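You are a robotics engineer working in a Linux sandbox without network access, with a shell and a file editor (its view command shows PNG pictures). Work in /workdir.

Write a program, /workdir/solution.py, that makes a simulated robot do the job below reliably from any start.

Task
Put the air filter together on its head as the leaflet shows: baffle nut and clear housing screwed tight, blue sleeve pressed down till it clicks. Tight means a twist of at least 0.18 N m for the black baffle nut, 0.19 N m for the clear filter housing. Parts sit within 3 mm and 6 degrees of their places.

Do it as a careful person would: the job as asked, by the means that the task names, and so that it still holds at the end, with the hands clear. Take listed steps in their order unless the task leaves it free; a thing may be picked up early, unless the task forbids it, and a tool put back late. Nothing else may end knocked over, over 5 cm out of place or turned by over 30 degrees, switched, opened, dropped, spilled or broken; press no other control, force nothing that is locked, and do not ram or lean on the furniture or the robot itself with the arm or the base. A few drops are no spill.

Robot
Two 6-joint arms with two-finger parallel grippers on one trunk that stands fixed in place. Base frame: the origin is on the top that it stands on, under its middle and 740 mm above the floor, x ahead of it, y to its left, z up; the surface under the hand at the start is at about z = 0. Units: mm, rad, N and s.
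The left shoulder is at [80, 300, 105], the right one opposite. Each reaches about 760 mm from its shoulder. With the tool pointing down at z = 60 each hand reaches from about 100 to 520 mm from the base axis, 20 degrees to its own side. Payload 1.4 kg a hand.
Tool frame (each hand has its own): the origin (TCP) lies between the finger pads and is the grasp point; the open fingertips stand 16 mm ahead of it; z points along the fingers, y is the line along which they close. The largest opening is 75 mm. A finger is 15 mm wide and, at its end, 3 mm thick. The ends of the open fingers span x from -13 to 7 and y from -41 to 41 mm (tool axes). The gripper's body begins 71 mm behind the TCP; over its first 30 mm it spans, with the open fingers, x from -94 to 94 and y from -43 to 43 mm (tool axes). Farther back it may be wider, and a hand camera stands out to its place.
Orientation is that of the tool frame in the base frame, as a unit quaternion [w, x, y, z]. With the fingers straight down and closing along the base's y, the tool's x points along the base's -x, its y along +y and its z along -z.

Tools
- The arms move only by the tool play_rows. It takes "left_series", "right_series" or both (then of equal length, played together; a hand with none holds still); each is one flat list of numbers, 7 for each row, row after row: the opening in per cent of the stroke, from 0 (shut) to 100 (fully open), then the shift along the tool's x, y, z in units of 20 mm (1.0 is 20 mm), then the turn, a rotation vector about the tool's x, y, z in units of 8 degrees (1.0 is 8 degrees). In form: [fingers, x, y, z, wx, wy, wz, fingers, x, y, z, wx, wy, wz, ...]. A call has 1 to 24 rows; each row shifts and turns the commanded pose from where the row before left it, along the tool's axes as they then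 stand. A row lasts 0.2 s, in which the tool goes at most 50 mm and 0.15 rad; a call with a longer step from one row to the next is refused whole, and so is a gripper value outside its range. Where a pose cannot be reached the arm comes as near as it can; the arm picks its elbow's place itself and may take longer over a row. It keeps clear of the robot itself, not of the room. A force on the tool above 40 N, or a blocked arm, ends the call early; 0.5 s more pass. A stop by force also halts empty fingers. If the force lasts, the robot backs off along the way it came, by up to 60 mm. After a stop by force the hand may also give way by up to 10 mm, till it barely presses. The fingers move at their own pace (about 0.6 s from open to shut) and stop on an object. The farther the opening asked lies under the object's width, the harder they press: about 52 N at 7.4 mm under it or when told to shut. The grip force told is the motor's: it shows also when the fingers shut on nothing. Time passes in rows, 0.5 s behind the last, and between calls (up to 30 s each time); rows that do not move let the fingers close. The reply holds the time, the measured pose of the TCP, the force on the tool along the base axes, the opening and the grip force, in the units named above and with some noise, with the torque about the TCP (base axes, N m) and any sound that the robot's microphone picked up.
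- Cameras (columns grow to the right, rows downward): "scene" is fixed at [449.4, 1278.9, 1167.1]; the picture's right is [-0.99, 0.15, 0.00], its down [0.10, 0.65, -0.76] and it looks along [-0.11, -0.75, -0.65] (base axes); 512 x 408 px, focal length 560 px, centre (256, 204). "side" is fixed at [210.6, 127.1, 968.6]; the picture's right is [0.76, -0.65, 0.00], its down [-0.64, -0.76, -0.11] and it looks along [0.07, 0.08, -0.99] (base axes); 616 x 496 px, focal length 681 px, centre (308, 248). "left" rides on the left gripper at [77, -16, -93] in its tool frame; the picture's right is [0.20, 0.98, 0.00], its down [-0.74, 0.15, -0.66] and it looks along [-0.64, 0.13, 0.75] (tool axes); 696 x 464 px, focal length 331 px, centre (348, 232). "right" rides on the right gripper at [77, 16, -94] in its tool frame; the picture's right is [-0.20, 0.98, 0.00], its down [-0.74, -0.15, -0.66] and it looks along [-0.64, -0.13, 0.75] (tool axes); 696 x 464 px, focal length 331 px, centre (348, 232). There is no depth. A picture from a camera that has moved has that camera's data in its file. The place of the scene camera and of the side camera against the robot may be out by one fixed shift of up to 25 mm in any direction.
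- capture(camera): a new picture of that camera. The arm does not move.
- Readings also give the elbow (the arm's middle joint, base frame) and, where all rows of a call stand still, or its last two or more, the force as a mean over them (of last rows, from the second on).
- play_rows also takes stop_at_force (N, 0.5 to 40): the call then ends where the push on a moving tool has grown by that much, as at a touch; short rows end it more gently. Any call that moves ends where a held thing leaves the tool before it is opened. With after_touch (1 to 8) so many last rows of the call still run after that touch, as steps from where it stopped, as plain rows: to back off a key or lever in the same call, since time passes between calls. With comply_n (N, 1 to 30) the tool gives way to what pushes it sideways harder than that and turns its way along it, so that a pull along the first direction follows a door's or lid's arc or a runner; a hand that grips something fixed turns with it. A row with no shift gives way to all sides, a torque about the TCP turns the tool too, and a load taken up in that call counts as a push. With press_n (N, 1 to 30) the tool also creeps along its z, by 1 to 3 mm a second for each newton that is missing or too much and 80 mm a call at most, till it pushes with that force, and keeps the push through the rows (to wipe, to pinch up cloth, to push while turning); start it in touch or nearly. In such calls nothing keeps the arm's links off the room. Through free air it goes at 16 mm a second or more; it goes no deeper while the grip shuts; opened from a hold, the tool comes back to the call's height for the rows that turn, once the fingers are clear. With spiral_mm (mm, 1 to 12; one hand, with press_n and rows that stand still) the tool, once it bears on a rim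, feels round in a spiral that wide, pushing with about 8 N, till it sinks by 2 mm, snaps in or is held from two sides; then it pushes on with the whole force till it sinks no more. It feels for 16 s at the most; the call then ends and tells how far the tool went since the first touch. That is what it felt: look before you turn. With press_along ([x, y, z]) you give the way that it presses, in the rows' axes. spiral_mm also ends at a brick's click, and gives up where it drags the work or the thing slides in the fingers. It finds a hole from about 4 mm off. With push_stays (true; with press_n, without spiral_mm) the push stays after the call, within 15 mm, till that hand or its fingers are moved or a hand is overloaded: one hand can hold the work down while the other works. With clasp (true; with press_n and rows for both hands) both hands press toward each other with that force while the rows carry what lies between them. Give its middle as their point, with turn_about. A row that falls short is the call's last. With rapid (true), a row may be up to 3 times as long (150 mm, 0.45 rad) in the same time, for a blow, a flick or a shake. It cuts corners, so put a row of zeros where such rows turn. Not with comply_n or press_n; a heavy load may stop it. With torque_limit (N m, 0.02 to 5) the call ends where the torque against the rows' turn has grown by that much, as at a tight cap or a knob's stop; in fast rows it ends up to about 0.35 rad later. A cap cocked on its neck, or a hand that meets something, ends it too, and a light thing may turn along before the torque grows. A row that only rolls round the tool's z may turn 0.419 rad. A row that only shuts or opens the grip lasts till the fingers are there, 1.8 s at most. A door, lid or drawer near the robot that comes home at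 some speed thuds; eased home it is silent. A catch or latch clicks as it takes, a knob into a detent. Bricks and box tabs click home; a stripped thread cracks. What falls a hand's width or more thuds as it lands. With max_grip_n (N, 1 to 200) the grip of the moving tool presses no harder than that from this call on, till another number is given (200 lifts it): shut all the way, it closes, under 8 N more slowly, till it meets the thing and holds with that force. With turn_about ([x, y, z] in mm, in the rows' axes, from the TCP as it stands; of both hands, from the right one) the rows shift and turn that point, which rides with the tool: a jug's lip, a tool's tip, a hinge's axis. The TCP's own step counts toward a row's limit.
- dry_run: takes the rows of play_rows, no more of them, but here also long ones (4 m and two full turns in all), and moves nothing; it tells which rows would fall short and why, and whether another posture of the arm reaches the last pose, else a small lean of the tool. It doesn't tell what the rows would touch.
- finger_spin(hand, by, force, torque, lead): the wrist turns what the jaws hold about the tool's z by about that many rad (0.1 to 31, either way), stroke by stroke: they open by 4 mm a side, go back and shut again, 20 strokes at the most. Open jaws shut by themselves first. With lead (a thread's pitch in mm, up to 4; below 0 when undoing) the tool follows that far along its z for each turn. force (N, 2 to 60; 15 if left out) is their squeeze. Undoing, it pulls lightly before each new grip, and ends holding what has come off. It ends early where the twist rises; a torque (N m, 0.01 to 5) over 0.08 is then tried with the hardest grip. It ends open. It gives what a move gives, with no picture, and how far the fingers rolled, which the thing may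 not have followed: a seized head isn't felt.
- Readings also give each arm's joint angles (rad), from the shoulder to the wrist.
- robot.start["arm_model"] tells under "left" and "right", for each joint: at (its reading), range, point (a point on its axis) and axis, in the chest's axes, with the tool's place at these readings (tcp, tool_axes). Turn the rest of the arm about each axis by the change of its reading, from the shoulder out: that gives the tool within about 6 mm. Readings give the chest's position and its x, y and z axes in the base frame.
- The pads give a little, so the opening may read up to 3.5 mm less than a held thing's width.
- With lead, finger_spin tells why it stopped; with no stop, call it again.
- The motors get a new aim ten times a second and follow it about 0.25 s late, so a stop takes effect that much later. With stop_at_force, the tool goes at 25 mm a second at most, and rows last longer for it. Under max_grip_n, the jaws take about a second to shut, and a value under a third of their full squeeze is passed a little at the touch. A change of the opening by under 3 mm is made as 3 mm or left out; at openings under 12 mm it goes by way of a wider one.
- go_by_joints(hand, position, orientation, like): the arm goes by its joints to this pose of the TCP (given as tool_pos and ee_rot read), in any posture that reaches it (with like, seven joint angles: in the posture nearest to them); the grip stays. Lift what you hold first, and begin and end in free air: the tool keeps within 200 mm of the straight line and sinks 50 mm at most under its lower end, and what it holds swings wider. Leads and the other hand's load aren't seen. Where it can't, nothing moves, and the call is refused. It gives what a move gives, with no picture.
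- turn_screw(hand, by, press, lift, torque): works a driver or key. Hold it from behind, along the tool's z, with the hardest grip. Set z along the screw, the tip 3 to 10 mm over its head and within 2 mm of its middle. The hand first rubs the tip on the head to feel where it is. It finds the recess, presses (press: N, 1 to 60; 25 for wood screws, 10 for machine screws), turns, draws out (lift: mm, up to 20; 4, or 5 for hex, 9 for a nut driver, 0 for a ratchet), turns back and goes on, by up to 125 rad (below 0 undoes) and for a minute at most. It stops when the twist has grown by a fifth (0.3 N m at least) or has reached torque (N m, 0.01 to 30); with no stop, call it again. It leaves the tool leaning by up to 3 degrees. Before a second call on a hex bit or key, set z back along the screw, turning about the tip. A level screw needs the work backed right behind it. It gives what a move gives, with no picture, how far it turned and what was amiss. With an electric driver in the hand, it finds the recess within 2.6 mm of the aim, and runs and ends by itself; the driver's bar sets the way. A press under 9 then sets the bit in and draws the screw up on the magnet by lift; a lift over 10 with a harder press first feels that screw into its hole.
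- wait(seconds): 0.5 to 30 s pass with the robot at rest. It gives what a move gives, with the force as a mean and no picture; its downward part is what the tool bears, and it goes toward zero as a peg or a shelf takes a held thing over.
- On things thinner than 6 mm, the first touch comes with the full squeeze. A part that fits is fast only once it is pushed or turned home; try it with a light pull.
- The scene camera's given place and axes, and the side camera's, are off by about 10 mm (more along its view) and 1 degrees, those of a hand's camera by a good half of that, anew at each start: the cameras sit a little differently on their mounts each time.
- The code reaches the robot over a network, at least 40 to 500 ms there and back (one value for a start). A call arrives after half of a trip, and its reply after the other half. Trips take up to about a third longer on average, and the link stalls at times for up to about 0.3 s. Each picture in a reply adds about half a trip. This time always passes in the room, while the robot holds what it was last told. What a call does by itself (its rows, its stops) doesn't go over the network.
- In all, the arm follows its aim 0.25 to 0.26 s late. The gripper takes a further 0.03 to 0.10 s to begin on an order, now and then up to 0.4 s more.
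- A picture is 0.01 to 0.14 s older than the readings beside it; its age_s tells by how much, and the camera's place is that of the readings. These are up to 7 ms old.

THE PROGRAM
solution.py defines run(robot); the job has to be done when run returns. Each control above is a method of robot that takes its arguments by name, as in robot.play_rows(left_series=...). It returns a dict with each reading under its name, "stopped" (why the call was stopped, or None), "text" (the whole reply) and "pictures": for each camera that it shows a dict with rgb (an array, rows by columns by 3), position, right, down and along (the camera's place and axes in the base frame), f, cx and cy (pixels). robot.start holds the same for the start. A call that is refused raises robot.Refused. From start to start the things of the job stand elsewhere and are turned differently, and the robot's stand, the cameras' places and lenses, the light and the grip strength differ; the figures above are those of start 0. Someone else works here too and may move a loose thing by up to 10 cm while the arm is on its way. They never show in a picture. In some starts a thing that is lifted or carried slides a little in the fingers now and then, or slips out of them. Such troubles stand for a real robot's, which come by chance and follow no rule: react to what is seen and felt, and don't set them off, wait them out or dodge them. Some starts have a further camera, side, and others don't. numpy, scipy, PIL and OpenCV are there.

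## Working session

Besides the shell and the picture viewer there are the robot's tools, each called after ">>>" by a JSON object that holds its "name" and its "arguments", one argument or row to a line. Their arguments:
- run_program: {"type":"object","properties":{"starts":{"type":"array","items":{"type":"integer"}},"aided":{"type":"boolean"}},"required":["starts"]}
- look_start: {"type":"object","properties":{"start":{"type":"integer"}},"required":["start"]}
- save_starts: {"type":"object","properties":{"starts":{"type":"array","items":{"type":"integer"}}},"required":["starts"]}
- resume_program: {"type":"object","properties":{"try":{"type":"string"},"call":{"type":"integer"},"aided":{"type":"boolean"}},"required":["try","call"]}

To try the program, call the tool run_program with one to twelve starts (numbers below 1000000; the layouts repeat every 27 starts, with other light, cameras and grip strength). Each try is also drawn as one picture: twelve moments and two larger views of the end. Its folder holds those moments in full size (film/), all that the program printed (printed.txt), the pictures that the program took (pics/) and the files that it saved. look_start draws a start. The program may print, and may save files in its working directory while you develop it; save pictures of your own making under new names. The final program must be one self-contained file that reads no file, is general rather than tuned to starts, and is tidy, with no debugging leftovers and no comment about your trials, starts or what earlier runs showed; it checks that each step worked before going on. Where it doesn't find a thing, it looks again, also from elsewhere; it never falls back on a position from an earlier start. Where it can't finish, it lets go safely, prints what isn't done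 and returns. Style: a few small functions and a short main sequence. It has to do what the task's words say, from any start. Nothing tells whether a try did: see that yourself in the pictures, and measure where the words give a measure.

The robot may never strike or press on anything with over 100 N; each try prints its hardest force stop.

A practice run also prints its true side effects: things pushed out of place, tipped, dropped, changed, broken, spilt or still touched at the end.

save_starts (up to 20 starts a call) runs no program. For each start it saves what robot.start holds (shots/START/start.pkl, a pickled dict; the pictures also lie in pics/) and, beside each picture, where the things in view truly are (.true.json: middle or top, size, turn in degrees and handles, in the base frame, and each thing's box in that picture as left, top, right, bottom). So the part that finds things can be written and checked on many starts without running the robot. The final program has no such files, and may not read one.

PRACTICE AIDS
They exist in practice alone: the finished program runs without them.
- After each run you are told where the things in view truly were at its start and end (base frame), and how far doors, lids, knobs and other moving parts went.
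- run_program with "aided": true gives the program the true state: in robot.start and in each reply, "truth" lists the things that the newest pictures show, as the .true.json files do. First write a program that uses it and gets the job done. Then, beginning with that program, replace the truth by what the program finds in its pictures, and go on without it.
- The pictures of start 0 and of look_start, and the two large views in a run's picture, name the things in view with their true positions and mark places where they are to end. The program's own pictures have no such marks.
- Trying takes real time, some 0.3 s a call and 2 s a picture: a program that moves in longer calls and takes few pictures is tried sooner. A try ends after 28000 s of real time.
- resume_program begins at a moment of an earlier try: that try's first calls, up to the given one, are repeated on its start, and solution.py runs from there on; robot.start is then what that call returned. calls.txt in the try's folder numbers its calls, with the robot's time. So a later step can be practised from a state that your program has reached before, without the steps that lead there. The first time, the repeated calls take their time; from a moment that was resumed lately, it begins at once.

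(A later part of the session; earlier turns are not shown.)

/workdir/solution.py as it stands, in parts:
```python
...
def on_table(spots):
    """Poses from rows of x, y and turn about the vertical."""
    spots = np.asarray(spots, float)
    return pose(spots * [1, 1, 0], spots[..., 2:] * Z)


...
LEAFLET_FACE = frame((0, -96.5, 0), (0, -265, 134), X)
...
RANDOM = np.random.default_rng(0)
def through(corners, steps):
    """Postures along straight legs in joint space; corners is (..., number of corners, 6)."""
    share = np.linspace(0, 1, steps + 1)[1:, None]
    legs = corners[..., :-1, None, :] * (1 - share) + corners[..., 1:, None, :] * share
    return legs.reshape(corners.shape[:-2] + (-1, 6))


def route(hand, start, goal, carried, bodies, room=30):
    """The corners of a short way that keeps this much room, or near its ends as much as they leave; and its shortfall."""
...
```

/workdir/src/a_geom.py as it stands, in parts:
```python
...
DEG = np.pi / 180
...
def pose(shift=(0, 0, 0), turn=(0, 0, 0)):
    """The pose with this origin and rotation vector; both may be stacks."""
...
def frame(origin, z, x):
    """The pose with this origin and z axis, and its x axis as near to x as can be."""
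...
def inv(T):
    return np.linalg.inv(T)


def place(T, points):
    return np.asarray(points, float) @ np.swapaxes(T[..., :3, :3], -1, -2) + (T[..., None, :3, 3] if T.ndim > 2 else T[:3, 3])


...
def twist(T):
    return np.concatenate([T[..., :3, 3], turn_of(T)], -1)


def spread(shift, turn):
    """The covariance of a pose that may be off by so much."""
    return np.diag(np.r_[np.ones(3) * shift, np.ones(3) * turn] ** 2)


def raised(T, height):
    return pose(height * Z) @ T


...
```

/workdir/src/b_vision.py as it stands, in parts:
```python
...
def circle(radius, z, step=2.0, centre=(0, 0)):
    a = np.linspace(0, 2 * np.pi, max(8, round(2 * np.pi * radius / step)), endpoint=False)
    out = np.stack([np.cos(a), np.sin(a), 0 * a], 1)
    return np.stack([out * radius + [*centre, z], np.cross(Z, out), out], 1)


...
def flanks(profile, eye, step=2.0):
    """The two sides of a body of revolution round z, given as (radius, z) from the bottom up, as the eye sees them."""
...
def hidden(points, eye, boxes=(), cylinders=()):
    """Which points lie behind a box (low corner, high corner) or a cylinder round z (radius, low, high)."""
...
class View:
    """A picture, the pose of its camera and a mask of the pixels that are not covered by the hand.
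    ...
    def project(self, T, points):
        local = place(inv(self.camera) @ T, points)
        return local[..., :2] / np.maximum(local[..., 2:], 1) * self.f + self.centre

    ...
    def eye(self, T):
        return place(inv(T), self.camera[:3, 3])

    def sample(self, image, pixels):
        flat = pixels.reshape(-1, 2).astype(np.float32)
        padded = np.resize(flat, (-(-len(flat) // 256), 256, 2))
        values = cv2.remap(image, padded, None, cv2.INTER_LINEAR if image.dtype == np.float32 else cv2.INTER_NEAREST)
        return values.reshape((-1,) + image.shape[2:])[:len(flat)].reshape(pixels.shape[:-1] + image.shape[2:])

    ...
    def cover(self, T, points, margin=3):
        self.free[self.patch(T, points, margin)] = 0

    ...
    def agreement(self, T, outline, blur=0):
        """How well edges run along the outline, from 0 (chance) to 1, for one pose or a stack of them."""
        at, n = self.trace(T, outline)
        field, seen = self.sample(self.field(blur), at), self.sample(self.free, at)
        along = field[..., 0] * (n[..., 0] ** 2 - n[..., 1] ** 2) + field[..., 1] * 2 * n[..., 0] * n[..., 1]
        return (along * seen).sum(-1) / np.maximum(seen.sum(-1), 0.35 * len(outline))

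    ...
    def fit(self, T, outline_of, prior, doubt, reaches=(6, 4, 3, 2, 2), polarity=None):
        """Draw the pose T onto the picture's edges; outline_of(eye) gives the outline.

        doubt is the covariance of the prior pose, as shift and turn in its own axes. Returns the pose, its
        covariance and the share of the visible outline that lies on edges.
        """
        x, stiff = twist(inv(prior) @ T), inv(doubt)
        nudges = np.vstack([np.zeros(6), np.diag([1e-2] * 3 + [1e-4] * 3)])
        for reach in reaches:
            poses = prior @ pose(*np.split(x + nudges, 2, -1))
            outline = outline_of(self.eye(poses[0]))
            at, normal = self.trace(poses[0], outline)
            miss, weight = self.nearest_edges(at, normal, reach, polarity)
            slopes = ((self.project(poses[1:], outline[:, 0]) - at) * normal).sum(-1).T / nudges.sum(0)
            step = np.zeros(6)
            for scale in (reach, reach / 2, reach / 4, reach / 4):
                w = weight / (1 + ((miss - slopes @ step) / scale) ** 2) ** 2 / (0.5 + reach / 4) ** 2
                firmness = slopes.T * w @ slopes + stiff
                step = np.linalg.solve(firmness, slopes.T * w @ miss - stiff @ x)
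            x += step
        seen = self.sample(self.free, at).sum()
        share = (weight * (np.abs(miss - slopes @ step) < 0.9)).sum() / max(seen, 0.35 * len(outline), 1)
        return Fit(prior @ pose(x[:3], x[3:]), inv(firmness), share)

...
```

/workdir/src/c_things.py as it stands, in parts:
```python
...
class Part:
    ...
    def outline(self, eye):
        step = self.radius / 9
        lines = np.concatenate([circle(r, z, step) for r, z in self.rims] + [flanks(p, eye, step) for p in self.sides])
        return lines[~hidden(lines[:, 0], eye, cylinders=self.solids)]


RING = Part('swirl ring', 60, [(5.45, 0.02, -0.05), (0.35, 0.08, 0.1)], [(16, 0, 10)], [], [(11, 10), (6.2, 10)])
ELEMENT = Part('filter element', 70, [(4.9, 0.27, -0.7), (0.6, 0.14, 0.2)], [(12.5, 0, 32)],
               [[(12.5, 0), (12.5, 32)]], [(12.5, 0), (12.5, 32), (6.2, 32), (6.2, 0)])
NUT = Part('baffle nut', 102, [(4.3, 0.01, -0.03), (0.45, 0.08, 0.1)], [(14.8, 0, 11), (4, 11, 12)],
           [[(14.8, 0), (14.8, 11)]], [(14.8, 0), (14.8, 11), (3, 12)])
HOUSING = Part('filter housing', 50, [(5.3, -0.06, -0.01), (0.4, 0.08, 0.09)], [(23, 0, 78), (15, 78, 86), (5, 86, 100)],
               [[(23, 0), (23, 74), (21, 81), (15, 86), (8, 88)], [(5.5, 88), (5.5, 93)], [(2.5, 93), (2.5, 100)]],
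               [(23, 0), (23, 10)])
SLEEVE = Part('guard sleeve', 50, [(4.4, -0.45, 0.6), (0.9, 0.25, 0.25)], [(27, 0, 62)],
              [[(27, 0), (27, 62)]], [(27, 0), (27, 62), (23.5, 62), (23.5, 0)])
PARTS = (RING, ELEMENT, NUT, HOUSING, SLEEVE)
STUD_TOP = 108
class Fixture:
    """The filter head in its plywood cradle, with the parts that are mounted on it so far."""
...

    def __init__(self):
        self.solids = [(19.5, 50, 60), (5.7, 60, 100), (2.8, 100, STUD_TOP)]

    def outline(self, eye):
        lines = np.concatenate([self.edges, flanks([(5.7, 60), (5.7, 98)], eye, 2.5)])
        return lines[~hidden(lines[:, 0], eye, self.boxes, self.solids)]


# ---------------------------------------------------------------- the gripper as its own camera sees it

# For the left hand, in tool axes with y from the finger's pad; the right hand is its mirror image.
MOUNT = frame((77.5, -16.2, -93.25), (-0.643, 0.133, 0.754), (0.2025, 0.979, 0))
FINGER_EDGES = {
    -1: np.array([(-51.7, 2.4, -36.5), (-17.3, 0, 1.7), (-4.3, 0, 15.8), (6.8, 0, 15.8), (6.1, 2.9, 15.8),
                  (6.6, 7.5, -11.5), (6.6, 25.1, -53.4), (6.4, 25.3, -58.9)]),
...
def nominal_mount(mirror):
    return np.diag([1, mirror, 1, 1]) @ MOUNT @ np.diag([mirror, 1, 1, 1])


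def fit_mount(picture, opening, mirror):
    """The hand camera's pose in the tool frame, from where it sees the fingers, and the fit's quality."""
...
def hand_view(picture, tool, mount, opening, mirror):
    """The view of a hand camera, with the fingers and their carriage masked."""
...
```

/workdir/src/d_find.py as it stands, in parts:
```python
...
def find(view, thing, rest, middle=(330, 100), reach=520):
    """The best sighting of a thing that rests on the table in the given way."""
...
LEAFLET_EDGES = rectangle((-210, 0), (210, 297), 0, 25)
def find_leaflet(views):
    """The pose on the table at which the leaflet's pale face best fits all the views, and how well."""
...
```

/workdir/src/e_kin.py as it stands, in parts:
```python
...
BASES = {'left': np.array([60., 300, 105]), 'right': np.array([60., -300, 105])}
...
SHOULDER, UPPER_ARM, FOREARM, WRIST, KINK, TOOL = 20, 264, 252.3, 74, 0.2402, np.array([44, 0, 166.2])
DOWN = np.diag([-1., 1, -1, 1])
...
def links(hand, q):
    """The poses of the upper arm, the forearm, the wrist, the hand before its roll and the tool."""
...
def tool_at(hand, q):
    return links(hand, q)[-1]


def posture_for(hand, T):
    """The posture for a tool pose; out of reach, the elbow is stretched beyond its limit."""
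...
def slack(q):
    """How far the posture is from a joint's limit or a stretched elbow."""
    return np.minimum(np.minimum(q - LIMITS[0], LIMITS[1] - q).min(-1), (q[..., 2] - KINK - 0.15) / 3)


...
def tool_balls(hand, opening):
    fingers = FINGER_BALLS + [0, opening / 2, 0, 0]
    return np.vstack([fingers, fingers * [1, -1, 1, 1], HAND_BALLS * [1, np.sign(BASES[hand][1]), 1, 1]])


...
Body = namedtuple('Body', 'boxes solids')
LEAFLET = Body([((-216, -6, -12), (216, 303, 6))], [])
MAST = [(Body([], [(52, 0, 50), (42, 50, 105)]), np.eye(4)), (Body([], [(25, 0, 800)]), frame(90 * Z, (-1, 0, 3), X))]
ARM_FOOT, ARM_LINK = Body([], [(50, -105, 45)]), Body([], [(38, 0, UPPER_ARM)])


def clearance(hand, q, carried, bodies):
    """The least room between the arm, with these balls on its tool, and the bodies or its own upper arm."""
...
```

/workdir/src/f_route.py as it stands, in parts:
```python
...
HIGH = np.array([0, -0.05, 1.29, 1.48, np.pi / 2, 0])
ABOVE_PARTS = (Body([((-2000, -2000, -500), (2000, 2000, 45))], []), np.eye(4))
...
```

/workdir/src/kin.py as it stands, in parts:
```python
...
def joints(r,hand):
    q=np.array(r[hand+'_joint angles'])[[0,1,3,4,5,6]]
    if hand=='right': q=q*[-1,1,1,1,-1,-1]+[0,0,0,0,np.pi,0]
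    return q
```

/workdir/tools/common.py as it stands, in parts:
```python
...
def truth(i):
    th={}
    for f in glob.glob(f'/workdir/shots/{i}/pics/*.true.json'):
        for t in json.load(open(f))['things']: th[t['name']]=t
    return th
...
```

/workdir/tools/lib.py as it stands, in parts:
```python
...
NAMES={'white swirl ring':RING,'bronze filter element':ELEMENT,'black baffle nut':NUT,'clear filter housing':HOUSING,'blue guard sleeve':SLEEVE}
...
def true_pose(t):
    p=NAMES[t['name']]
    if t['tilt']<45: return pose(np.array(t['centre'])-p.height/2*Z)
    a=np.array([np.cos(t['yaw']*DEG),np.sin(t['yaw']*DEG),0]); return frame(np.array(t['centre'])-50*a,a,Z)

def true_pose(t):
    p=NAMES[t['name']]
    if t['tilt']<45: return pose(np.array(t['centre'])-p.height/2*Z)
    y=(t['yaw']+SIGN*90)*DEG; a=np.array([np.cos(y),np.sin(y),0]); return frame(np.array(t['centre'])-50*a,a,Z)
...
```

```bash
cd /workdir; cat > src/g_belief.py <<'E'


# ---------------------------------------------------------------- what an arm believes

OFFSET, SAG, PLAY, MOUNTING, HEAD, TARGET, HELD = (slice(*ends) for ends in itertools.pairwise((0, 6, 10, 16, 22, 25, 28, 34)))
PLAY_DOUBT = np.diag(np.array([0.1, 0.15, 0.2, 0.35, 0.3, 0.2]) * DEG) ** 2


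class Belief:
    """A Kalman filter for the errors of an arm's joints and camera mount and for the poses of what it works on:
    the fixture, the part to be picked (target) and the part in the fingers (held)."""

    def __init__(self, hand):
        self.hand, self.x, self.P = hand, np.zeros(HELD.stop), np.zeros((HELD.stop,) * 2)
        self.mount, self.rest, self.grasp = nominal_mount(np.sign(BASES[hand][1])), np.eye(4), np.eye(4)
        self.reset(OFFSET, np.array([0, -0.5, 1.3, -0.5, 0, 0]) * DEG, np.diag(np.array([0.05, 0.6, 1, 2, 2, 2]) * DEG) ** 2)
        self.reset(SAG, np.array([1.5, 0, 10, 8]) * DEG, np.diag(np.array([1, 1, 5, 5]) * DEG) ** 2)
        self.reset(PLAY, 0, PLAY_DOUBT)
        self.reset(MOUNTING, 0, spread(0.8, 0.25 * DEG))

    def reset(self, slot, value, doubt):
        self.P[slot], self.P[:, slot] = 0, 0
        self.x[slot], self.P[slot, slot] = value, doubt

    def put(self, slot, T):
        """Begin anew with a thing that rests on the table at about this pose."""
        self.reset(slot, [*T[:2, 3], np.arctan2(T[1, 0], T[0, 0])], np.diag([40, 40, 0.2]) ** 2)

    def moved(self, change):
        """The joints' play is forgotten as they turn."""
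        keep = np.exp(-np.abs(change).max() / 0.15)
        self.x[PLAY] *= keep
        self.P[PLAY] *= keep
        self.P[:, PLAY] *= keep
        self.P[PLAY, PLAY] += (1 - keep ** 2) * PLAY_DOUBT

    def error(self, x, q):
        """True posture less read posture; each joint sags by the lever, in metres, of the hand's weight."""
        upper, fore, wrist, neck, tool = links(self.hand, q)
        weight = tool[..., :3, :] @ (-30, 0, -120, 1)
        levers = [np.cross(way * T[..., :3, k], T[..., :3, 3] - weight)[..., 2] / 1000
                  for T, k, way in ((upper, 1, 1), (fore, 1, 1), (wrist, 1, 1), (neck, 0, -1))]
        return x[..., OFFSET] + x[..., PLAY] + (x[..., SAG] * np.stack(levers, -1)) @ np.eye(6)[1:5]

    def tool(self, x, q):
        return tool_at(self.hand, q + self.error(x, q))

    def camera(self, x, q):
        return self.tool(x, q) @ self.mount @ twisted(x[..., MOUNTING])

    def thing(self, slot, x, q):
        if slot == HELD:
            return self.tool(x, q) @ self.grasp @ twisted(x[..., HELD])
        return on_table(x[..., slot]) @ (self.rest if slot == TARGET else np.eye(4))

    def measure(self, view, q, thing, slot, guess=None, least=0.5):
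        """Fit the thing to the view, taken in read posture q, and learn from it if the fit is good enough."""
        xs = self.x + 1e-5 * np.eye(len(self.x) + 1, len(self.x), -1)
        seen = inv(self.camera(xs, q)) @ self.thing(slot, xs, q)
        H = twist(inv(seen[0]) @ seen[1:]).T / 1e-5
        doubt = H @ self.P @ H.T + spread(0.25, 0.15 * DEG)
        prior = view.camera @ seen[0]
        if guess is None:
            tries = prior @ twisted(RANDOM.multivariate_normal(np.zeros(6), 2 * doubt, 400))
            guesses = [prior, tries[np.argmax(view.agreement(tries, thing.outline(view.eye(prior))[::2], 1))]]
        else:
            guesses = [guess]
        fit = max((view.fit(T, thing.outline, prior, doubt, (4, 3, 2, 2)) for T in guesses), key=lambda f: f.share)
        change = twist(inv(prior) @ fit.pose)
        note('  measure', thing.name, 'share %.2f' % fit.share, change / [1, 1, 1, DEG, DEG, DEG], 'chi %.0f' % (change @ inv(doubt) @ change))  #DEV
        sketch(view, thing, prior, fit)  #DEV
        if fit.share >= least:
            gain = self.P @ H.T @ inv(doubt)
            self.x += gain @ change
            self.P -= gain @ (doubt - fit.doubt) @ gain.T
            self.P = (self.P + self.P.T) / 2
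            view.camera = self.camera(self.x, q)
        return fit.share >= least
E
cat > src/h_arm.py <<'E'


# ---------------------------------------------------------------- driving an arm

class Trouble(Exception):
    """A step did not work."""


class Arm:
    """One arm, moved in true poses. places maps each thing that is not in a hand to its pose; both arms share it."""

    def __init__(self, robot, hand, places):
        self.robot, self.hand, self.places, self.belief = robot, hand, places, Belief(hand)
        self.mirror, self.reading, self.aperture = np.sign(BASES[hand][1]), robot.start, 75
        self.load = self.other = None

    @property
    def read(self):
        w, *xyz = self.reading[self.hand + '_ee_rot']
        return posture_for(self.hand, pose(self.reading[self.hand + '_tool_pos'], Rotation.from_quat([*xyz, w]).as_rotvec()))

    @property
    def posture(self):
        return self.read + self.belief.error(self.belief.x, self.read)

    @property
    def tool(self):
        return tool_at(self.hand, self.posture)

    @property
    def opening(self):
        return self.reading[self.hand + '_opening']

    def where(self, slot):
        return self.belief.thing(slot, self.belief.x, self.read)

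    def bodies(self, without=None):
        """All that the arm must keep clear of."""
        upper, fore, _, _, tool = links(self.other.hand, self.other.posture)
        arm = [(ARM_FOOT, pose(BASES[self.other.hand])), (ARM_LINK, upper), (ARM_LINK, fore), (ARM_HAND, tool)]
        return MAST + arm + [(thing, T) for thing, T in self.places.items() if thing is not without]

    def carried(self):
        own = tool_balls(self.hand, self.opening)
        return own if self.load is None else np.vstack([own, self.load.balls(inv(self.tool) @ self.where(HELD))])

    def call(self, control, **arguments):
        before = self.read
        self.reading = getattr(self.robot, control)(**arguments)
        self.belief.moved(self.read - before)
        trace(self, control, arguments)  #DEV
        return self.reading['stopped']

    def play(self, steps, **options):
        """Play steps of the tool (shift and turn in its own axes); returns why it stopped early, if it did."""
        rows = np.column_stack([np.full(len(steps), self.aperture / 0.75), np.divide(steps, [20] * 3 + [8 * DEG] * 3)])
        for first in range(0, len(rows), 24):
            stopped = self.call('play_rows', **{self.hand + '_series': rows[first:first + 24].ravel().tolist()}, **options)
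            if stopped:
                return stopped

    def follow(self, postures, pace=35, **options):
        """Go through these true postures, at so many mm a row."""
        q = np.vstack([self.read, postures - self.belief.error(self.belief.x, postures)])
        q = np.vstack([q[0], through(q, -(-60 // len(postures)))])
        T = tool_at(self.hand, q)
        steps = twist(inv(T[:-1]) @ T[1:])
        effort = np.maximum(np.linalg.norm(steps[:, :3], axis=1), 300 * np.linalg.norm(steps[:, 3:], axis=1)) / pace
        rows = np.r_[0, np.cumsum(effort + 1e-9)]
        marks = np.linspace(0, rows[-1], int(rows[-1]) + 2)
        T = tool_at(self.hand, np.column_stack([np.interp(marks, rows, joint) for joint in q.T]))
        return self.play(twist(inv(T[:-1]) @ T[1:]), **options)

    def slide(self, goal, pace=15, **options):
        """Go straight to a true pose of the tool."""
        start = self.tool
        line = start @ twisted(np.linspace(0.1, 1, 10)[:, None] * twist(inv(start) @ goal))
        return self.follow(posture_for(self.hand, line), pace, **options)

    def settle(self, goal, within=0.7):
        """Go straight to a true pose, and make up for what the soft joints leave."""
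        for _ in range(3):
            miss = twist(inv(self.tool) @ goal)
            if np.linalg.norm(miss * [1, 1, 1, 80, 80, 80]) < within:
                return
            if self.slide(goal):
                raise Trouble('the hand met something')

    def travel(self, goal):
        """Go to a true posture by a free way."""
        corners, shortfall = route(self.hand, self.posture, goal, self.carried(), self.bodies())
        note('travel', self.hand, goal, len(corners), 'short %.0f' % shortfall)  #DEV
        if shortfall > 22:
            raise Trouble('there is no free way')
        if self.follow(corners[1:]):
            raise Trouble('the arm was stopped on its way')

    def grip(self, aperture, force=200):
        self.aperture = aperture
        self.play(np.zeros((1, 6)), max_grip_n=force)

    def picture(self):
        return self.robot.capture(camera=self.hand)['pictures'][self.hand]

    def look(self):
        view = hand_view(self.picture(), self.tool, self.belief.mount, self.opening, self.mirror)
        view.camera = self.belief.camera(self.belief.x, self.read)
        return view
E
python3 - <<'E'
s=open('src/a_geom.py').read()
s=s.replace('''def spread(''','''def twisted(x):
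    return pose(x[..., :3], x[..., 3:])


def spread(''')
open('src/a_geom.py','w').write(s)
s=open('src/b_vision.py').read()
s=s.replace("prior @ pose(*np.split(x + nudges, 2, -1))","prior @ twisted(x + nudges)").replace("prior @ pose(x[:3], x[3:])","prior @ twisted(x)")
open('src/b_vision.py','w').write(s)
s=open('src/e_kin.py').read()
s=s.replace("""ARM_FOOT, ARM_LINK = Body([], [(50, -105, 45)]), Body([], [(38, 0, UPPER_ARM)])
""","""ARM_FOOT, ARM_LINK = Body([], [(50, -105, 45)]), Body([], [(38, 0, UPPER_ARM)])
ARM_HAND = Body((((-96, -64, -100), (10, 64, 16)), ((-140, -45, -270), (-5, 45, -100)), ((-5, -36, -135), (105, 36, -88))), ())
""")
s=s.replace("LEAFLET = Body([((-216, -6, -12), (216, 303, 6))], [])","LEAFLET = Body((((-214, -4, -10), (214, 301, 4)),), ())")
open('src/e_kin.py','w').write(s)
s=open('src/c_things.py').read()
s=s.replace('''        return lines[~hidden(lines[:, 0], eye, cylinders=self.solids)]

''','''        return lines[~hidden(lines[:, 0], eye, cylinders=self.solids)]

    def balls(self, T):
        """Small balls that fill the part's shape at this pose."""
        rims = [circle(r - 4, z, 12)[:, 0] for r, low, high in self.solids if r > 4 for z in np.linspace(low + 4, high - 4, 2 + high // 30)]
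        return balls(place(T, np.concatenate(rims)), 4)

''')
open('src/c_things.py','w').write(s)
E
cat > src/i_plan.py <<'E'


# ---------------------------------------------------------------- choosing grasps

HOLD = {RING: 3, ELEMENT: 20, NUT: 2.5, HOUSING: 55, SLEEVE: 50}      # height on the part's axis where it is gripped
ENTRY = {RING: 116, ELEMENT: 116, NUT: 116, HOUSING: 128, SLEEVE: 160}  # height of its lower face over the stack
TILTS = np.array([0, 7, 15, 22, 30, 37, 45, 55, 65, 77, 90]) * DEG
SPINS = pose(turn=np.arange(0, 360, 12)[:, None] * DEG * Z)
HOVER = 85
Transfer = namedtuple('Transfer', 'merit arm grasp spin goal')


def grasp_of(part, tilt):
    """The tool's pose in the part's frame, with the fingers closing across the axis and leaning by tilt against it."""
    pad = (1 + 5 * np.sin(tilt), 0, 16) if part.height < 20 else (-1, 0, 8)
    return pose(HOLD[part] * Z, -tilt * Y) @ DOWN @ pose(np.negative(pad))


def gape(part):
    return min(2 * part.radius + 18, 75)


def merits(arm, part, ways):
    """How good each of these ways (stacks of tool poses) is for the open hand; -inf where it cannot be gone."""
    q = posture_for(arm.hand, ways)
    ease = slack(q).min(-1)
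    merit, fit = np.full(ease.shape, -np.inf), ease > 0.05
    if fit.any():
        own = tool_balls(arm.hand, gape(part))
        room = clearance(arm.hand, q[fit], own, arm.bodies(part)).min(-1)
        heights = place(ways[fit], own[:, :3])[..., 2] - own[:, 3]
        room = np.minimum(room, (heights + np.where(own[:, 2] > -20, 20, 0)).min((1, 2)))
        good = (room > 3) & (heights.min((1, 2)) > 0.3)
        merit[fit] = np.where(good, -12 / np.clip(room, 1, 20) - 0.1 / np.minimum(ease[fit], 0.25) - 0.1 * np.abs(q[fit][:, 0, 5]), -np.inf)
    return merit


def table_merits(arm, part, T, grasp):
    """For each spin about the axis of a part that rests at T: how good it is to reach it there with this grasp."""
    tools = T @ SPINS @ grasp
    return merits(arm, part, tools[:, None] @ pose(-np.array([0, 30, HOVER])[:, None] * Z))


def head_merits(arm, part, T, grasp):
    """For each spin about the stud: how good it is to lower the part with this grasp."""
    return merits(arm, part, pose(np.array([part.seat, ENTRY[part] + 6])[:, None] * Z) @ (T @ SPINS @ grasp)[:, None])


def transfer(arm, part, start, goal, goal_merits, tilts):
    """The best grasp with which to take the part from start to goal; both are poses of the part."""
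    best = Transfer(-np.inf, arm, None, None, None)
    for tilt in tilts:
        grasp = grasp_of(part, tilt)
        take = table_merits(arm, part, start, grasp)
        if take.max() > best.merit:
            put = goal_merits(arm, part, goal, grasp)
            merit = take.max() + put.max() - 0.6 * abs(tilt)
            if merit > best.merit:
                best = Transfer(merit, arm, grasp, SPINS[take.argmax()], goal @ SPINS[put.argmax()])
    return best


def tilts_for(part):
    tilts = TILTS[TILTS <= (45 * DEG if part.height < 20 else np.pi)]
    return np.r_[tilts, -tilts[1:]]
E
cat > tools/devhooks.py <<'E'

import pickle as _pk, os as _os, time as _time
np.set_printoptions(precision=2, suppress=True, linewidth=200)
_LOG = [None]; _N = [0]
def note(*a):
    if _LOG[0] is None: _LOG[0] = open('log.txt', 'w')
    print(*a, file=_LOG[0], flush=True)
def trace(arm, control, arguments):
    r, h = arm.reading, arm.hand; T = arm.tool
    opts = {k: (np.round(v, 2).tolist() if k in ('press_along', 'turn_about') else v) for k, v in arguments.items() if 'series' not in k and k != 'hand'}
    n = sum(len(v) // 7 for k, v in arguments.items() if 'series' in k)
    note(f't={r["t"]:.1f} {h[0]} {control[:6]}{n} {opts or ""}', T[:3, 3].round(1), 'z', T[:3, 2], 'F', r[h + '_force'], 'M', r[h + '_moment'], 'op', r[h + '_opening'], r[h + '_finger_force'], r['stopped'] or '',
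         {k: v for k, v in r.items() if k not in ('t', 'text', 'stopped', 'pictures', 'truth') and not k.startswith(('left_', 'right_', 'chest'))} or '')
    if control != 'play_rows' or 'press_n' in arguments or r['stopped']:
        note('   TEXT', ' | '.join(l for l in r['text'].split('\n') if not l.startswith(('left_', 'right_', 'chest', 't:'))))
def sketch(view, thing, prior, fit):
    _os.makedirs('fits', exist_ok=True)
    im = cv2.resize(view.rgb.astype(np.uint8), None, fx=2, fy=2, interpolation=cv2.INTER_CUBIC)
    for T, c in ((prior, (255, 0, 255)), (fit.pose, (0, 255, 0))):
        uv = view.project(T, thing.outline(view.eye(T))[:, 0])
        for u, f in zip(uv, view.sample(view.free, uv)):
            if np.abs(u).max() < 3000: cv2.circle(im, tuple(int(round(2 * k + .5)) for k in u), 1, c if f else (255, 0, 0), -1 if c[1] else 1) if c[1] else cv2.circle(im, tuple(int(round(2 * k + .5)) for k in u), 0, c, -1)
    cv2.imwrite(f'fits/{_N[0]:03d}_{thing.name.split()[-1]}.jpg', im[..., ::-1], [1, 90]); note('   fit#', _N[0]); _N[0] += 1
E
cat > tools/build.py <<'E'
import sys,glob
dev='final' not in sys.argv
parts=[open(f).read() for f in sorted(glob.glob('/workdir/src/[a-y]_*.py'))]
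extra=[a for a in sys.argv[1:] if a.endswith('.py')]
s=''.join(parts)+(open('/workdir/tools/devhooks.py').read() if dev else '')+''.join(open(f).read() for f in (extra or ['/workdir/src/z_main.py']))
if not dev: s=''.join(l for l in s.splitlines(True) if '#DEV' not in l)
open('/workdir/solution.py','w').write(s); compile(s,'solution.py','exec'); print(len(s.splitlines()),'lines')
E
cat >> tools/lib.py <<'E'
def note(*a): pass
def trace(*a): pass
def sketch(*a): pass
FIX={0:(262,118,46),1:(286,127,90),2:(325,128,45),3:(359,155,45),4:(362,164,45),5:(262,72,45),6:(362,155,45),7:(350,162,45),8:(297,95,45),9:(345,140,45),10:(335,170,45),11:(362,165,45),12:(360,157,45),13:(297,90,45),14:(322,115,45),15:(345,205,45),16:(360,130,45),17:(330,180,45),18:(345,150,45),19:(363,161,45),20:(365,155,45),21:(250,95,90),22:(292,89,45),23:(350,205,45),24:(378,178,45),25:(369,173,45),26:(400,10,0)}
class FakeRobot:
    def __init__(s,n): s.start=start(n)
def fake(n):
    tr=truth(n); L=tr['filter leaflet']; F=Fixture(); x,y,a=FIX[n%27]
    places={LEAFLET:on_table([*L['centre'][:2],L['yaw']*DEG])@LEAFLET_FACE,F:on_table([x,y,a*DEG])}
    for k,p in NAMES.items():
        T=true_pose(tr[k]); places[p]=T if p is not HOUSING else on_table([*tr[k]['centre'][:2],(tr[k]['yaw']-90)*DEG])@p.lying
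    r=FakeRobot(n); a,b=Arm(r,'left',places),Arm(r,'right',places); a.other,b.other=b,a
    return a,b,F
def teleport(arm,q):
    T=tool_at(arm.hand,np.array(q)); x,y,z,w=Rotation.from_matrix(T[:3,:3]).as_quat()
    arm.reading=dict(arm.reading); arm.reading[arm.hand+'_tool_pos']=T[:3,3]; arm.reading[arm.hand+'_ee_rot']=[w,x,y,z]
E
cat > /tmp/t.py <<'E'
exec(open('/workdir/tools/lib.py').read())
import time
for n in range(27):
    a,b,F=fake(n); t0=time.time()
    C,miss=route('right',b.posture,np.array([.3,-.6,1.7,1.5,np.pi/2,0]),b.carried(),b.bodies())
    print(n,'park',len(C),'%.0f c0 %.0f'%(miss,clearance('right',b.posture,b.carried(),b.bodies())),end=' ')
    teleport(b,[.3,-.6,1.7,1.5,np.pi/2,0]); teleport(a,[-.3,-.6,1.7,1.5,np.pi/2,0])
    for p in PARTS:
        out=[]
        for arm in (a,b):
            t=transfer(arm,p,a.places[p],a.places[F],head_merits,tilts_for(p) if p is not NUT else [0])
            out.append('-' if t.grasp is None else '%.1f@%.0f'%(-t.merit,np.arcsin(t.grasp[0,2])/DEG))
        print('|',p.name[-4:],*out,end=' '); del a.places[p]
        F.solids=F.solids+[(r,l+p.seat,h+p.seat) for r,l,h in p.solids]
    print('%.1fs'%(time.time()-t0))
E
python3 /tmp/t.py
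```

```text
0 park 2 0 c0 4 | ring 3.3@7 4.3@30 | ment 2.4@7 3.6@22 |  nut 2.7@0 - | sing 3.2@77 4.5@77 | eeve 3.7@22 2.8@37 0.3s
1 park 2 0 c0 91 | ring 3.3@7 3.7@30 | ment 2.5@7 2.9@37 |  nut 3.1@0 - | sing - 3.1@77 | eeve 2.7@22 2.9@45 0.4s
2 park 4 0 c0 5 | ring 3.3@7 3.7@30 | ment 2.5@7 2.8@37 |  nut 2.9@0 - | sing 3.1@-65 - | eeve 2.8@37 - 0.4s
3 park 2 0 c0 70 | ring 3.6@22 - | ment 2.6@15 3.0@37 |  nut 2.9@0 - | sing 2.9@55 - | eeve 2.7@22 2.9@55 0.3s
4 park 2 0 c0 69 | ring 3.4@7 4.0@37 | ment 2.5@15 3.1@45 |  nut - - | sing 3.6@77 3.4@-55 | eeve 2.7@22 2.9@55 0.3s
5 park 2 0 c0 -7 | ring 3.8@15 3.5@15 | ment 3.1@7 2.9@37 |  nut - - | sing 3.0@65 2.9@-55 | eeve 2.7@22 2.9@37 0.4s
6 park 2 0 c0 20 | ring 3.6@7 4.1@37 | ment 2.5@15 3.3@45 |  nut 4.3@0 - | sing 6.9@77 3.3@-55 | eeve 2.7@30 - 0.3s
7 park 2 0 c0 69 | ring 3.3@7 - | ment 2.5@15 3.1@37 |  nut 3.3@0 - | sing 3.0@77 3.6@-55 | eeve 2.7@22 2.9@55 0.3s
8 park 2 0 c0 30 | ring 3.4@7 - | ment 2.5@7 2.7@22 |  nut 2.9@0 - | sing 2.8@-45 2.9@55 | eeve 2.7@22 3.0@55 0.3s
9 park 2 0 c0 44 | ring 3.4@7 4.1@37 | ment 2.6@7 2.9@37 |  nut 3.7@0 - | sing 3.4@77 3.2@-45 | eeve 2.7@22 - 0.3s
10 park 2 0 c0 -8 | ring 3.3@7 - | ment 2.5@7 3.0@37 |  nut 3.2@0 - | sing - - | eeve 2.7@22 - 0.3s
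11 park 2 0 c0 23 | ring 3.5@15 - | ment 2.8@7 3.1@45 |  nut 3.0@0 - | sing 2.8@-45 2.9@65 | eeve 2.7@22 2.9@55 0.3s
12 park 2 0 c0 -7 | ring 3.5@15 3.9@37 | ment 2.5@15 3.0@37 |  nut 3.2@0 - | sing - 3.1@77 | eeve 2.7@22 6.4@55 0.3s
13 park 2 0 c0 11 | ring 3.5@15 - | ment 2.5@15 2.7@22 |  nut 2.9@0 - | sing 3.1@-55 2.9@55 | eeve 2.7@22 2.8@37 0.4s
14 park 2 0 c0 10 | ring 3.4@7 3.7@30 | ment 2.5@15 2.8@30 |  nut 2.9@0 - | sing 3.0@65 - | eeve 2.7@22 - 0.3s
15 park 2 0 c0 12 | ring 3.3@7 - | ment 2.4@7 - |  nut 3.8@0 - | sing 2.8@55 4.0@77 | eeve 2.7@22 - 0.3s
16 park 2 0 c0 15 | ring 3.5@15 3.9@37 | ment 2.6@15 2.9@37 |  nut - - | sing 3.1@65 3.9@-45 | eeve 2.7@30 - 0.4s
17 park 2 0 c0 61 | ring 3.6@15 - | ment 2.4@7 3.2@45 |  nut 3.0@0 - | sing 2.9@-55 - | eeve 2.7@22 2.9@55 0.3s
18 park 2 0 c0 42 | ring 3.3@7 - | ment 2.5@7 2.9@37 |  nut - - | sing 2.8@-45 3.0@65 | eeve 2.7@22 2.9@55 0.3s
19 park 2 0 c0 70 | ring 3.7@30 - | ment 2.5@15 - |  nut 2.9@0 - | sing - 2.9@55 | eeve 2.7@30 2.9@55 0.3s
20 park 2 0 c0 6 | ring 3.4@7 - | ment 2.5@15 3.2@45 |  nut 2.9@0 - | sing - 3.3@-55 | eeve 2.8@45 - 0.2s
21 park 2 0 c0 97 | ring 3.4@7 3.6@22 | ment 2.4@7 2.6@22 |  nut 2.8@0 - | sing 2.8@-45 2.9@77 | eeve 2.7@30 2.8@37 0.4s
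22 park 2 0 c0 -7 | ring 3.3@7 - | ment 2.5@7 2.7@22 |  nut - - | sing 3.0@65 - | eeve 2.7@22 3.3@55 0.4s
23 park 2 0 c0 58 | ring 3.3@7 - | ment 2.5@7 3.2@45 |  nut 2.9@0 - | sing 3.6@-65 - | eeve 3.0@22 3.0@55 0.4s
24 park 2 0 c0 26 | ring 3.4@7 4.6@37 | ment 2.5@15 3.2@45 |  nut - - | sing - - | eeve 2.7@30 - 0.4s
25 park 2 0 c0 35 | ring 3.4@7 4.1@37 | ment 2.5@15 3.2@45 |  nut 4.1@0 - | sing 2.8@-45 3.0@77 | eeve 2.7@30 - 0.4s
26 park 2 0 c0 15 | ring 3.6@22 3.7@22 | ment 2.6@22 2.7@22 |  nut - - | sing 3.0@77 2.9@-55 | eeve 2.8@37 2.8@37 0.4s
```

```bash
cd /workdir; cat > src/j_look.py <<'E'


# ---------------------------------------------------------------- looking round

HEAD_BODY = Fixture()
SURVEY = [np.array([swing * DEG, -0.05, 1.29, 1.48, 0.93, 2.0]) for swing in (-55, -35, -15, 5, 30)]
SURE = 0.4


def find_mount(arm):
    """Calibrate the hand camera against the fingers, at three openings."""
    fits = []
    for aperture in (75, 52, 28):
        arm.grip(aperture)
        fits.append(fit_mount(arm.picture(), arm.opening, arm.mirror))
    arm.belief.mount = max(fits, key=lambda fit: fit[1])[0]
    note('mount', [round(f[1], 2) for f in fits])  #DEV


def cover_fixed(arm, view):
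    """Mask what could pass for a part."""
    view.cover(arm.places[LEAFLET], LEAFLET_EDGES[:, 0], 0)
    view.cover(np.eye(4), np.concatenate([circle(48, z, 20)[:, 0] for z in (0, 90)]), 0)
    view.cover(arm.places[HEAD_BODY], HEAD_BODY.hull, 0)
    view.cover(arm.places[HEAD_BODY], HEAD_BODY.stack(), 0)


def learn_place(arm, view, q, part, sighting):
    """Make a sighted part the arm's target."""
    belief, spot = arm.belief, sighting.pose @ inv(sighting.rest)
    belief.rest = sighting.rest
    belief.put(TARGET, spot)
    if sighting.rest[2, 2]:
        belief.reset(TARGET, [*spot[:2, 3], 0], np.diag([40, 40, 1e-3]) ** 2)
    guess = sighting.pose if not sighting.rest[2, 2] else frame(sighting.pose[:3, 3], sighting.pose[:3, 2], sighting.rest[:3, 0])
    belief.measure(view, q, part, TARGET, guess, 0.3)
    arm.places[part] = arm.where(TARGET)


def viewpoints(arm, point, distance):
    """Free postures from which the hand camera looks down on the point, clear of the fingers."""
    turns = pose(turn=RANDOM.normal(0, 0.35, (1500, 3)) * [1, 1, 0]) @ pose(turn=RANDOM.uniform(0, 2 * np.pi, (1500, 1)) * Z)
    q = posture_for(arm.hand, pose(point) @ turns @ DOWN @ pose(-distance * Z, -0.3 * X) @ inv(arm.belief.mount))
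    q = q[(slack(q) > 0.08) & (turns[:, 2, 2] > 0.8)]
    return q[clearance(arm.hand, q, arm.carried(), arm.bodies() + [ABOVE_PARTS]) > 40] if len(q) else q


def see_head(arm, view):
    found = arm.belief.measure(view, arm.read, HEAD_BODY, HEAD, least=0.55)
    arm.places[HEAD_BODY] = arm.where(HEAD)
    return found


def calibrate(arm):
    """Look at the fixture from three sides, to learn the errors of the joints."""
    postures = viewpoints(arm, arm.places[HEAD_BODY][:3, 3] + 30 * Z, 270)
    for roll in (1.6, 0, -1.6):
        arm.travel(postures[np.argmin(np.abs(postures[:, 5] - roll * arm.mirror) + np.abs(postures[:, 4] - np.pi / 2))])
        view = arm.look()
        sighting = find(view, HEAD_BODY, np.eye(4), arm.places[HEAD_BODY][:3, 3], 90)
        if sighting.score > SURE:
            learn_head(arm, view, arm.read, sighting)


def learn_head(arm, view, q, sighting):
    if not arm.belief.P[HEAD, HEAD].any():
        arm.belief.put(HEAD, sighting.pose)
    same_way = sighting.pose[:3, 0] @ arm.where(HEAD)[:3, 0] > 0
    arm.belief.measure(view, q, HEAD_BODY, HEAD, sighting.pose @ pose(turn=0 if same_way else np.pi * Z))
    arm.places[HEAD_BODY] = arm.where(HEAD)


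def survey(arm):
    """Sweep the hand camera over the table from high up, and place the leaflet, the fixture and the parts."""
    arm.follow(HIGH[None])
    find_mount(arm)
    arm.grip(0, 5)
    shots = []
    for posture in SURVEY:
        arm.follow(posture[None])
        shots.append((arm.look(), arm.read))
    fixed = [View(picture) for name, picture in arm.robot.start['pictures'].items() if name not in BASES]
    sightings = [(find(view, HEAD_BODY, np.eye(4)), view, q) for view, q in shots]
    for sighting, view, q in sorted(sightings, key=lambda s: -s[0].score):
        if sighting.score > SURE:
            arm.belief.moved(1.0)
            learn_head(arm, view, q, sighting)
    for view, q in shots:
        view.camera = arm.belief.camera(arm.belief.x, q)
    arm.places[LEAFLET] = find_leaflet([view for view, _ in shots] + fixed)[0] @ LEAFLET_FACE
    calibrate(arm)
    for view, q in shots:
        view.camera = arm.belief.camera(arm.belief.x, q)
        cover_fixed(arm, view)
    for part in PARTS:
        sighting, view, q = max(((find(view, part, part.lying if part is HOUSING else part.upright), view, q) for view, q in shots), key=lambda s: s[0].score)
        note('survey', part.name, '%.2f' % sighting.score)  #DEV
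        if sighting.score > SURE:
            arm.belief.moved(1.0)
            learn_place(arm, view, q, part, sighting)
            note('   at', place(arm.places[part], part.height / 2 * Z))  #DEV
    note('leaflet', (arm.places[LEAFLET] @ inv(LEAFLET_FACE))[:3, 3], 'head', arm.belief.x[HEAD] / [1, 1, DEG], 'offsets', arm.belief.x[OFFSET] / DEG)  #DEV
E
python3 - <<'E'
s=open('src/c_things.py').read()
s=s.replace('''    def __init__(self):
        self.solids = [(19.5, 50, 60), (5.7, 60, 100), (2.8, 100, STUD_TOP)]

    def outline(self, eye):
        lines = np.concatenate([self.edges, flanks([(5.7, 60), (5.7, 98)], eye, 2.5)])
''','''    def __init__(self):
        self.mounted = []

    @property
    def solids(self):
        own = [(19.5, 50, 60), (5.7, 60, 100), (2.8, 100, STUD_TOP)]
        return own + [(r, low + part.seat, high + part.seat) for part in self.mounted for r, low, high in part.solids]

    def stack(self):
        return np.concatenate([circle(r, z, 10)[:, 0] for r, *ends in self.solids for z in ends])

    def outline(self, eye):
        lines = np.concatenate([self.edges, flanks([(5.7, 60), (5.7, 98)], eye, 2)])
''')
open('src/c_things.py','w').write(s)
s=open('src/j_look.py').read()
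s=s.replace("pose(turn=0 if same_way else np.pi * Z)","pose(turn=(not same_way) * np.pi * Z)")
s=s.replace("@ DOWN @ pose(-distance * Z, -0.3 * X)","@ DOWN @ pose(-distance * Z, -0.3 * X)")
open('src/j_look.py','w').write(s)
E
cat > src/k_steps.py <<'E'


# ---------------------------------------------------------------- the steps

def backed(T, distance):
    return T @ pose(-distance * Z)


def see_load(arm, view):
    """Measure how the part sits in the fingers, and mask it."""
    found = arm.belief.measure(view, arm.read, arm.load, HELD, least=0.4)
    view.cover(arm.where(HELD), arm.load.hull)
    return found


def pick(arm, part, plan):
    """Take the part off the table. Returns False, with its place updated, if it has been moved."""
    expected = arm.places[part]
    arm.grip(gape(part))
    arm.travel(posture_for(arm.hand, backed(expected @ plan.spin @ plan.grasp, HOVER)))
    view = arm.look()
    cover_fixed(arm, view)
    sighting = find(view, part, part.lying if abs(expected[2, 2]) < 0.5 else part.upright, expected[:3, 3], 180)
    note('hover', part.name, '%.2f' % sighting.score)  #DEV
    if sighting.score < SURE:
        raise Trouble('not there')
    learn_place(arm, view, arm.read, part, sighting)
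    note('   off by', (arm.places[part] - expected)[:3, 3])  #DEV
    for distance in (28, 8):
        arm.settle(backed(arm.where(TARGET) @ plan.spin @ plan.grasp, distance), 1.5)
        arm.belief.measure(arm.look(), arm.read, part, TARGET, least=0.4)
    note('   at', place(arm.where(TARGET), part.height / 2 * Z))  #DEV
    arm.settle(arm.where(TARGET) @ plan.spin @ plan.grasp)
    arm.grip(0, 40)
    held = inv(arm.tool) @ arm.where(TARGET) @ plan.spin
    arm.belief.grasp = frame(held[:3, 3] * [1, 0, 1], held[:3, 2] * [1, 0, 1], held[:3, 0] * [1, 0, 1])
    arm.belief.reset(HELD, 0, spread((1.2, 0.6, 1.2), np.array([0.7, 1.5, 0.01]) * DEG))
    arm.load = part
    del arm.places[part]
    lifted = backed(arm.tool, HOVER)
    arm.slide(raised(arm.tool, 10))
    arm.slide(lifted, 25)
    see_load(arm, arm.look())


def holding_at(arm, T):
    """The tool pose that brings the load to T."""
    return T @ inv(arm.where(HELD)) @ arm.tool


def align(arm, spin, height):
    """Bring the load over the stud, checked by sight."""
    for _ in range(3):
        view = arm.look()
        see_load(arm, view)
        see_head(arm, view)
        goal = raised(arm.where(HEAD) @ spin, height)
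        miss = twist(inv(goal) @ arm.where(HELD))
        note('align miss', miss / [1, 1, 1, DEG, DEG, DEG])  #DEV
        if np.linalg.norm(miss * [1, 1, 0.3, 30, 30, 0]) < 0.7:
            return
        arm.settle(holding_at(arm, goal), 0.5)
E
cat > /tmp/main.py <<'E'

def setup(robot):
    places = {}
    left, right = Arm(robot, 'left', places), Arm(robot, 'right', places)
    left.other, right.other = right, left
    return left, right
def run(robot):
    arm, right = setup(robot)
    survey(arm)
    for part in (RING, ELEMENT):
        plan = transfer(arm, part, arm.places[part], arm.places[HEAD_BODY], head_merits, tilts_for(part))
        spin = inv(arm.places[HEAD_BODY]) @ plan.goal
        pick(arm, part, plan)
        arm.travel(posture_for(arm.hand, holding_at(arm, raised(plan.goal, ENTRY[part] + 6))))
        align(arm, spin, 112)
        arm.settle(holding_at(arm, raised(arm.where(HEAD) @ spin, 103)))
        align(arm, spin, 103)
        arm.play(np.zeros((2, 6)), press_n=10, spiral_mm=4, press_along=(-arm.tool[2, :3]).tolist())
        note('held at', (inv(arm.where(HEAD)) @ arm.where(HELD))[:3, 3])
        view = arm.look(); see_load(arm, view); see_head(arm, view)
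        note('held at', (inv(arm.where(HEAD)) @ arm.where(HELD))[:3, 3])
        arm.grip(gape(part)); arm.load = None
        arm.slide(raised(arm.tool, 55))
        HEAD_BODY.mounted.append(part)
        see_head(arm, arm.look())
E
python3 tools/build.py /tmp/main.py
```

```text
1046 lines
```

>>> {"name": "run_program", "arguments": {
  "starts": [9]
}}

```text
start 9: the program ran to its end; ended at 141 s after 108 calls; force stops 0; side effects: none; picture: runs/011_start9/film.png
truly, at the start (base frame, mm): white swirl ring middle [297.0, 253.0, 5.0], turned -27.0 degrees; bronze filter element middle [293.0, 33.0, 16.0], turned -116.0 degrees; black baffle nut middle [439.0, 99.0, 6.0], turned -151.0 degrees; clear filter housing middle [194.0, 147.0, 23.0], turned 22.0 degrees; blue guard sleeve middle [391.0, 308.0, 31.0], turned 138.0 degrees; filter leaflet middle [547.0, -36.0, 133.0], turned -130.0 degrees
truly, at the end (base frame, mm): white swirl ring middle [359.0, 157.0, 71.0], turned -12.0 degrees; bronze filter element middle [275.0, 46.0, 16.0], turned -126.0 degrees; black baffle nut middle [439.0, 99.0, 6.0], turned -151.0 degrees; clear filter housing middle [194.0, 147.0, 23.0], turned 22.0 degrees; blue guard sleeve middle [391.0, 308.0, 31.0], turned 138.0 degrees; filter leaflet middle [547.0, -36.0, 133.0], turned -130.0 degrees
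```

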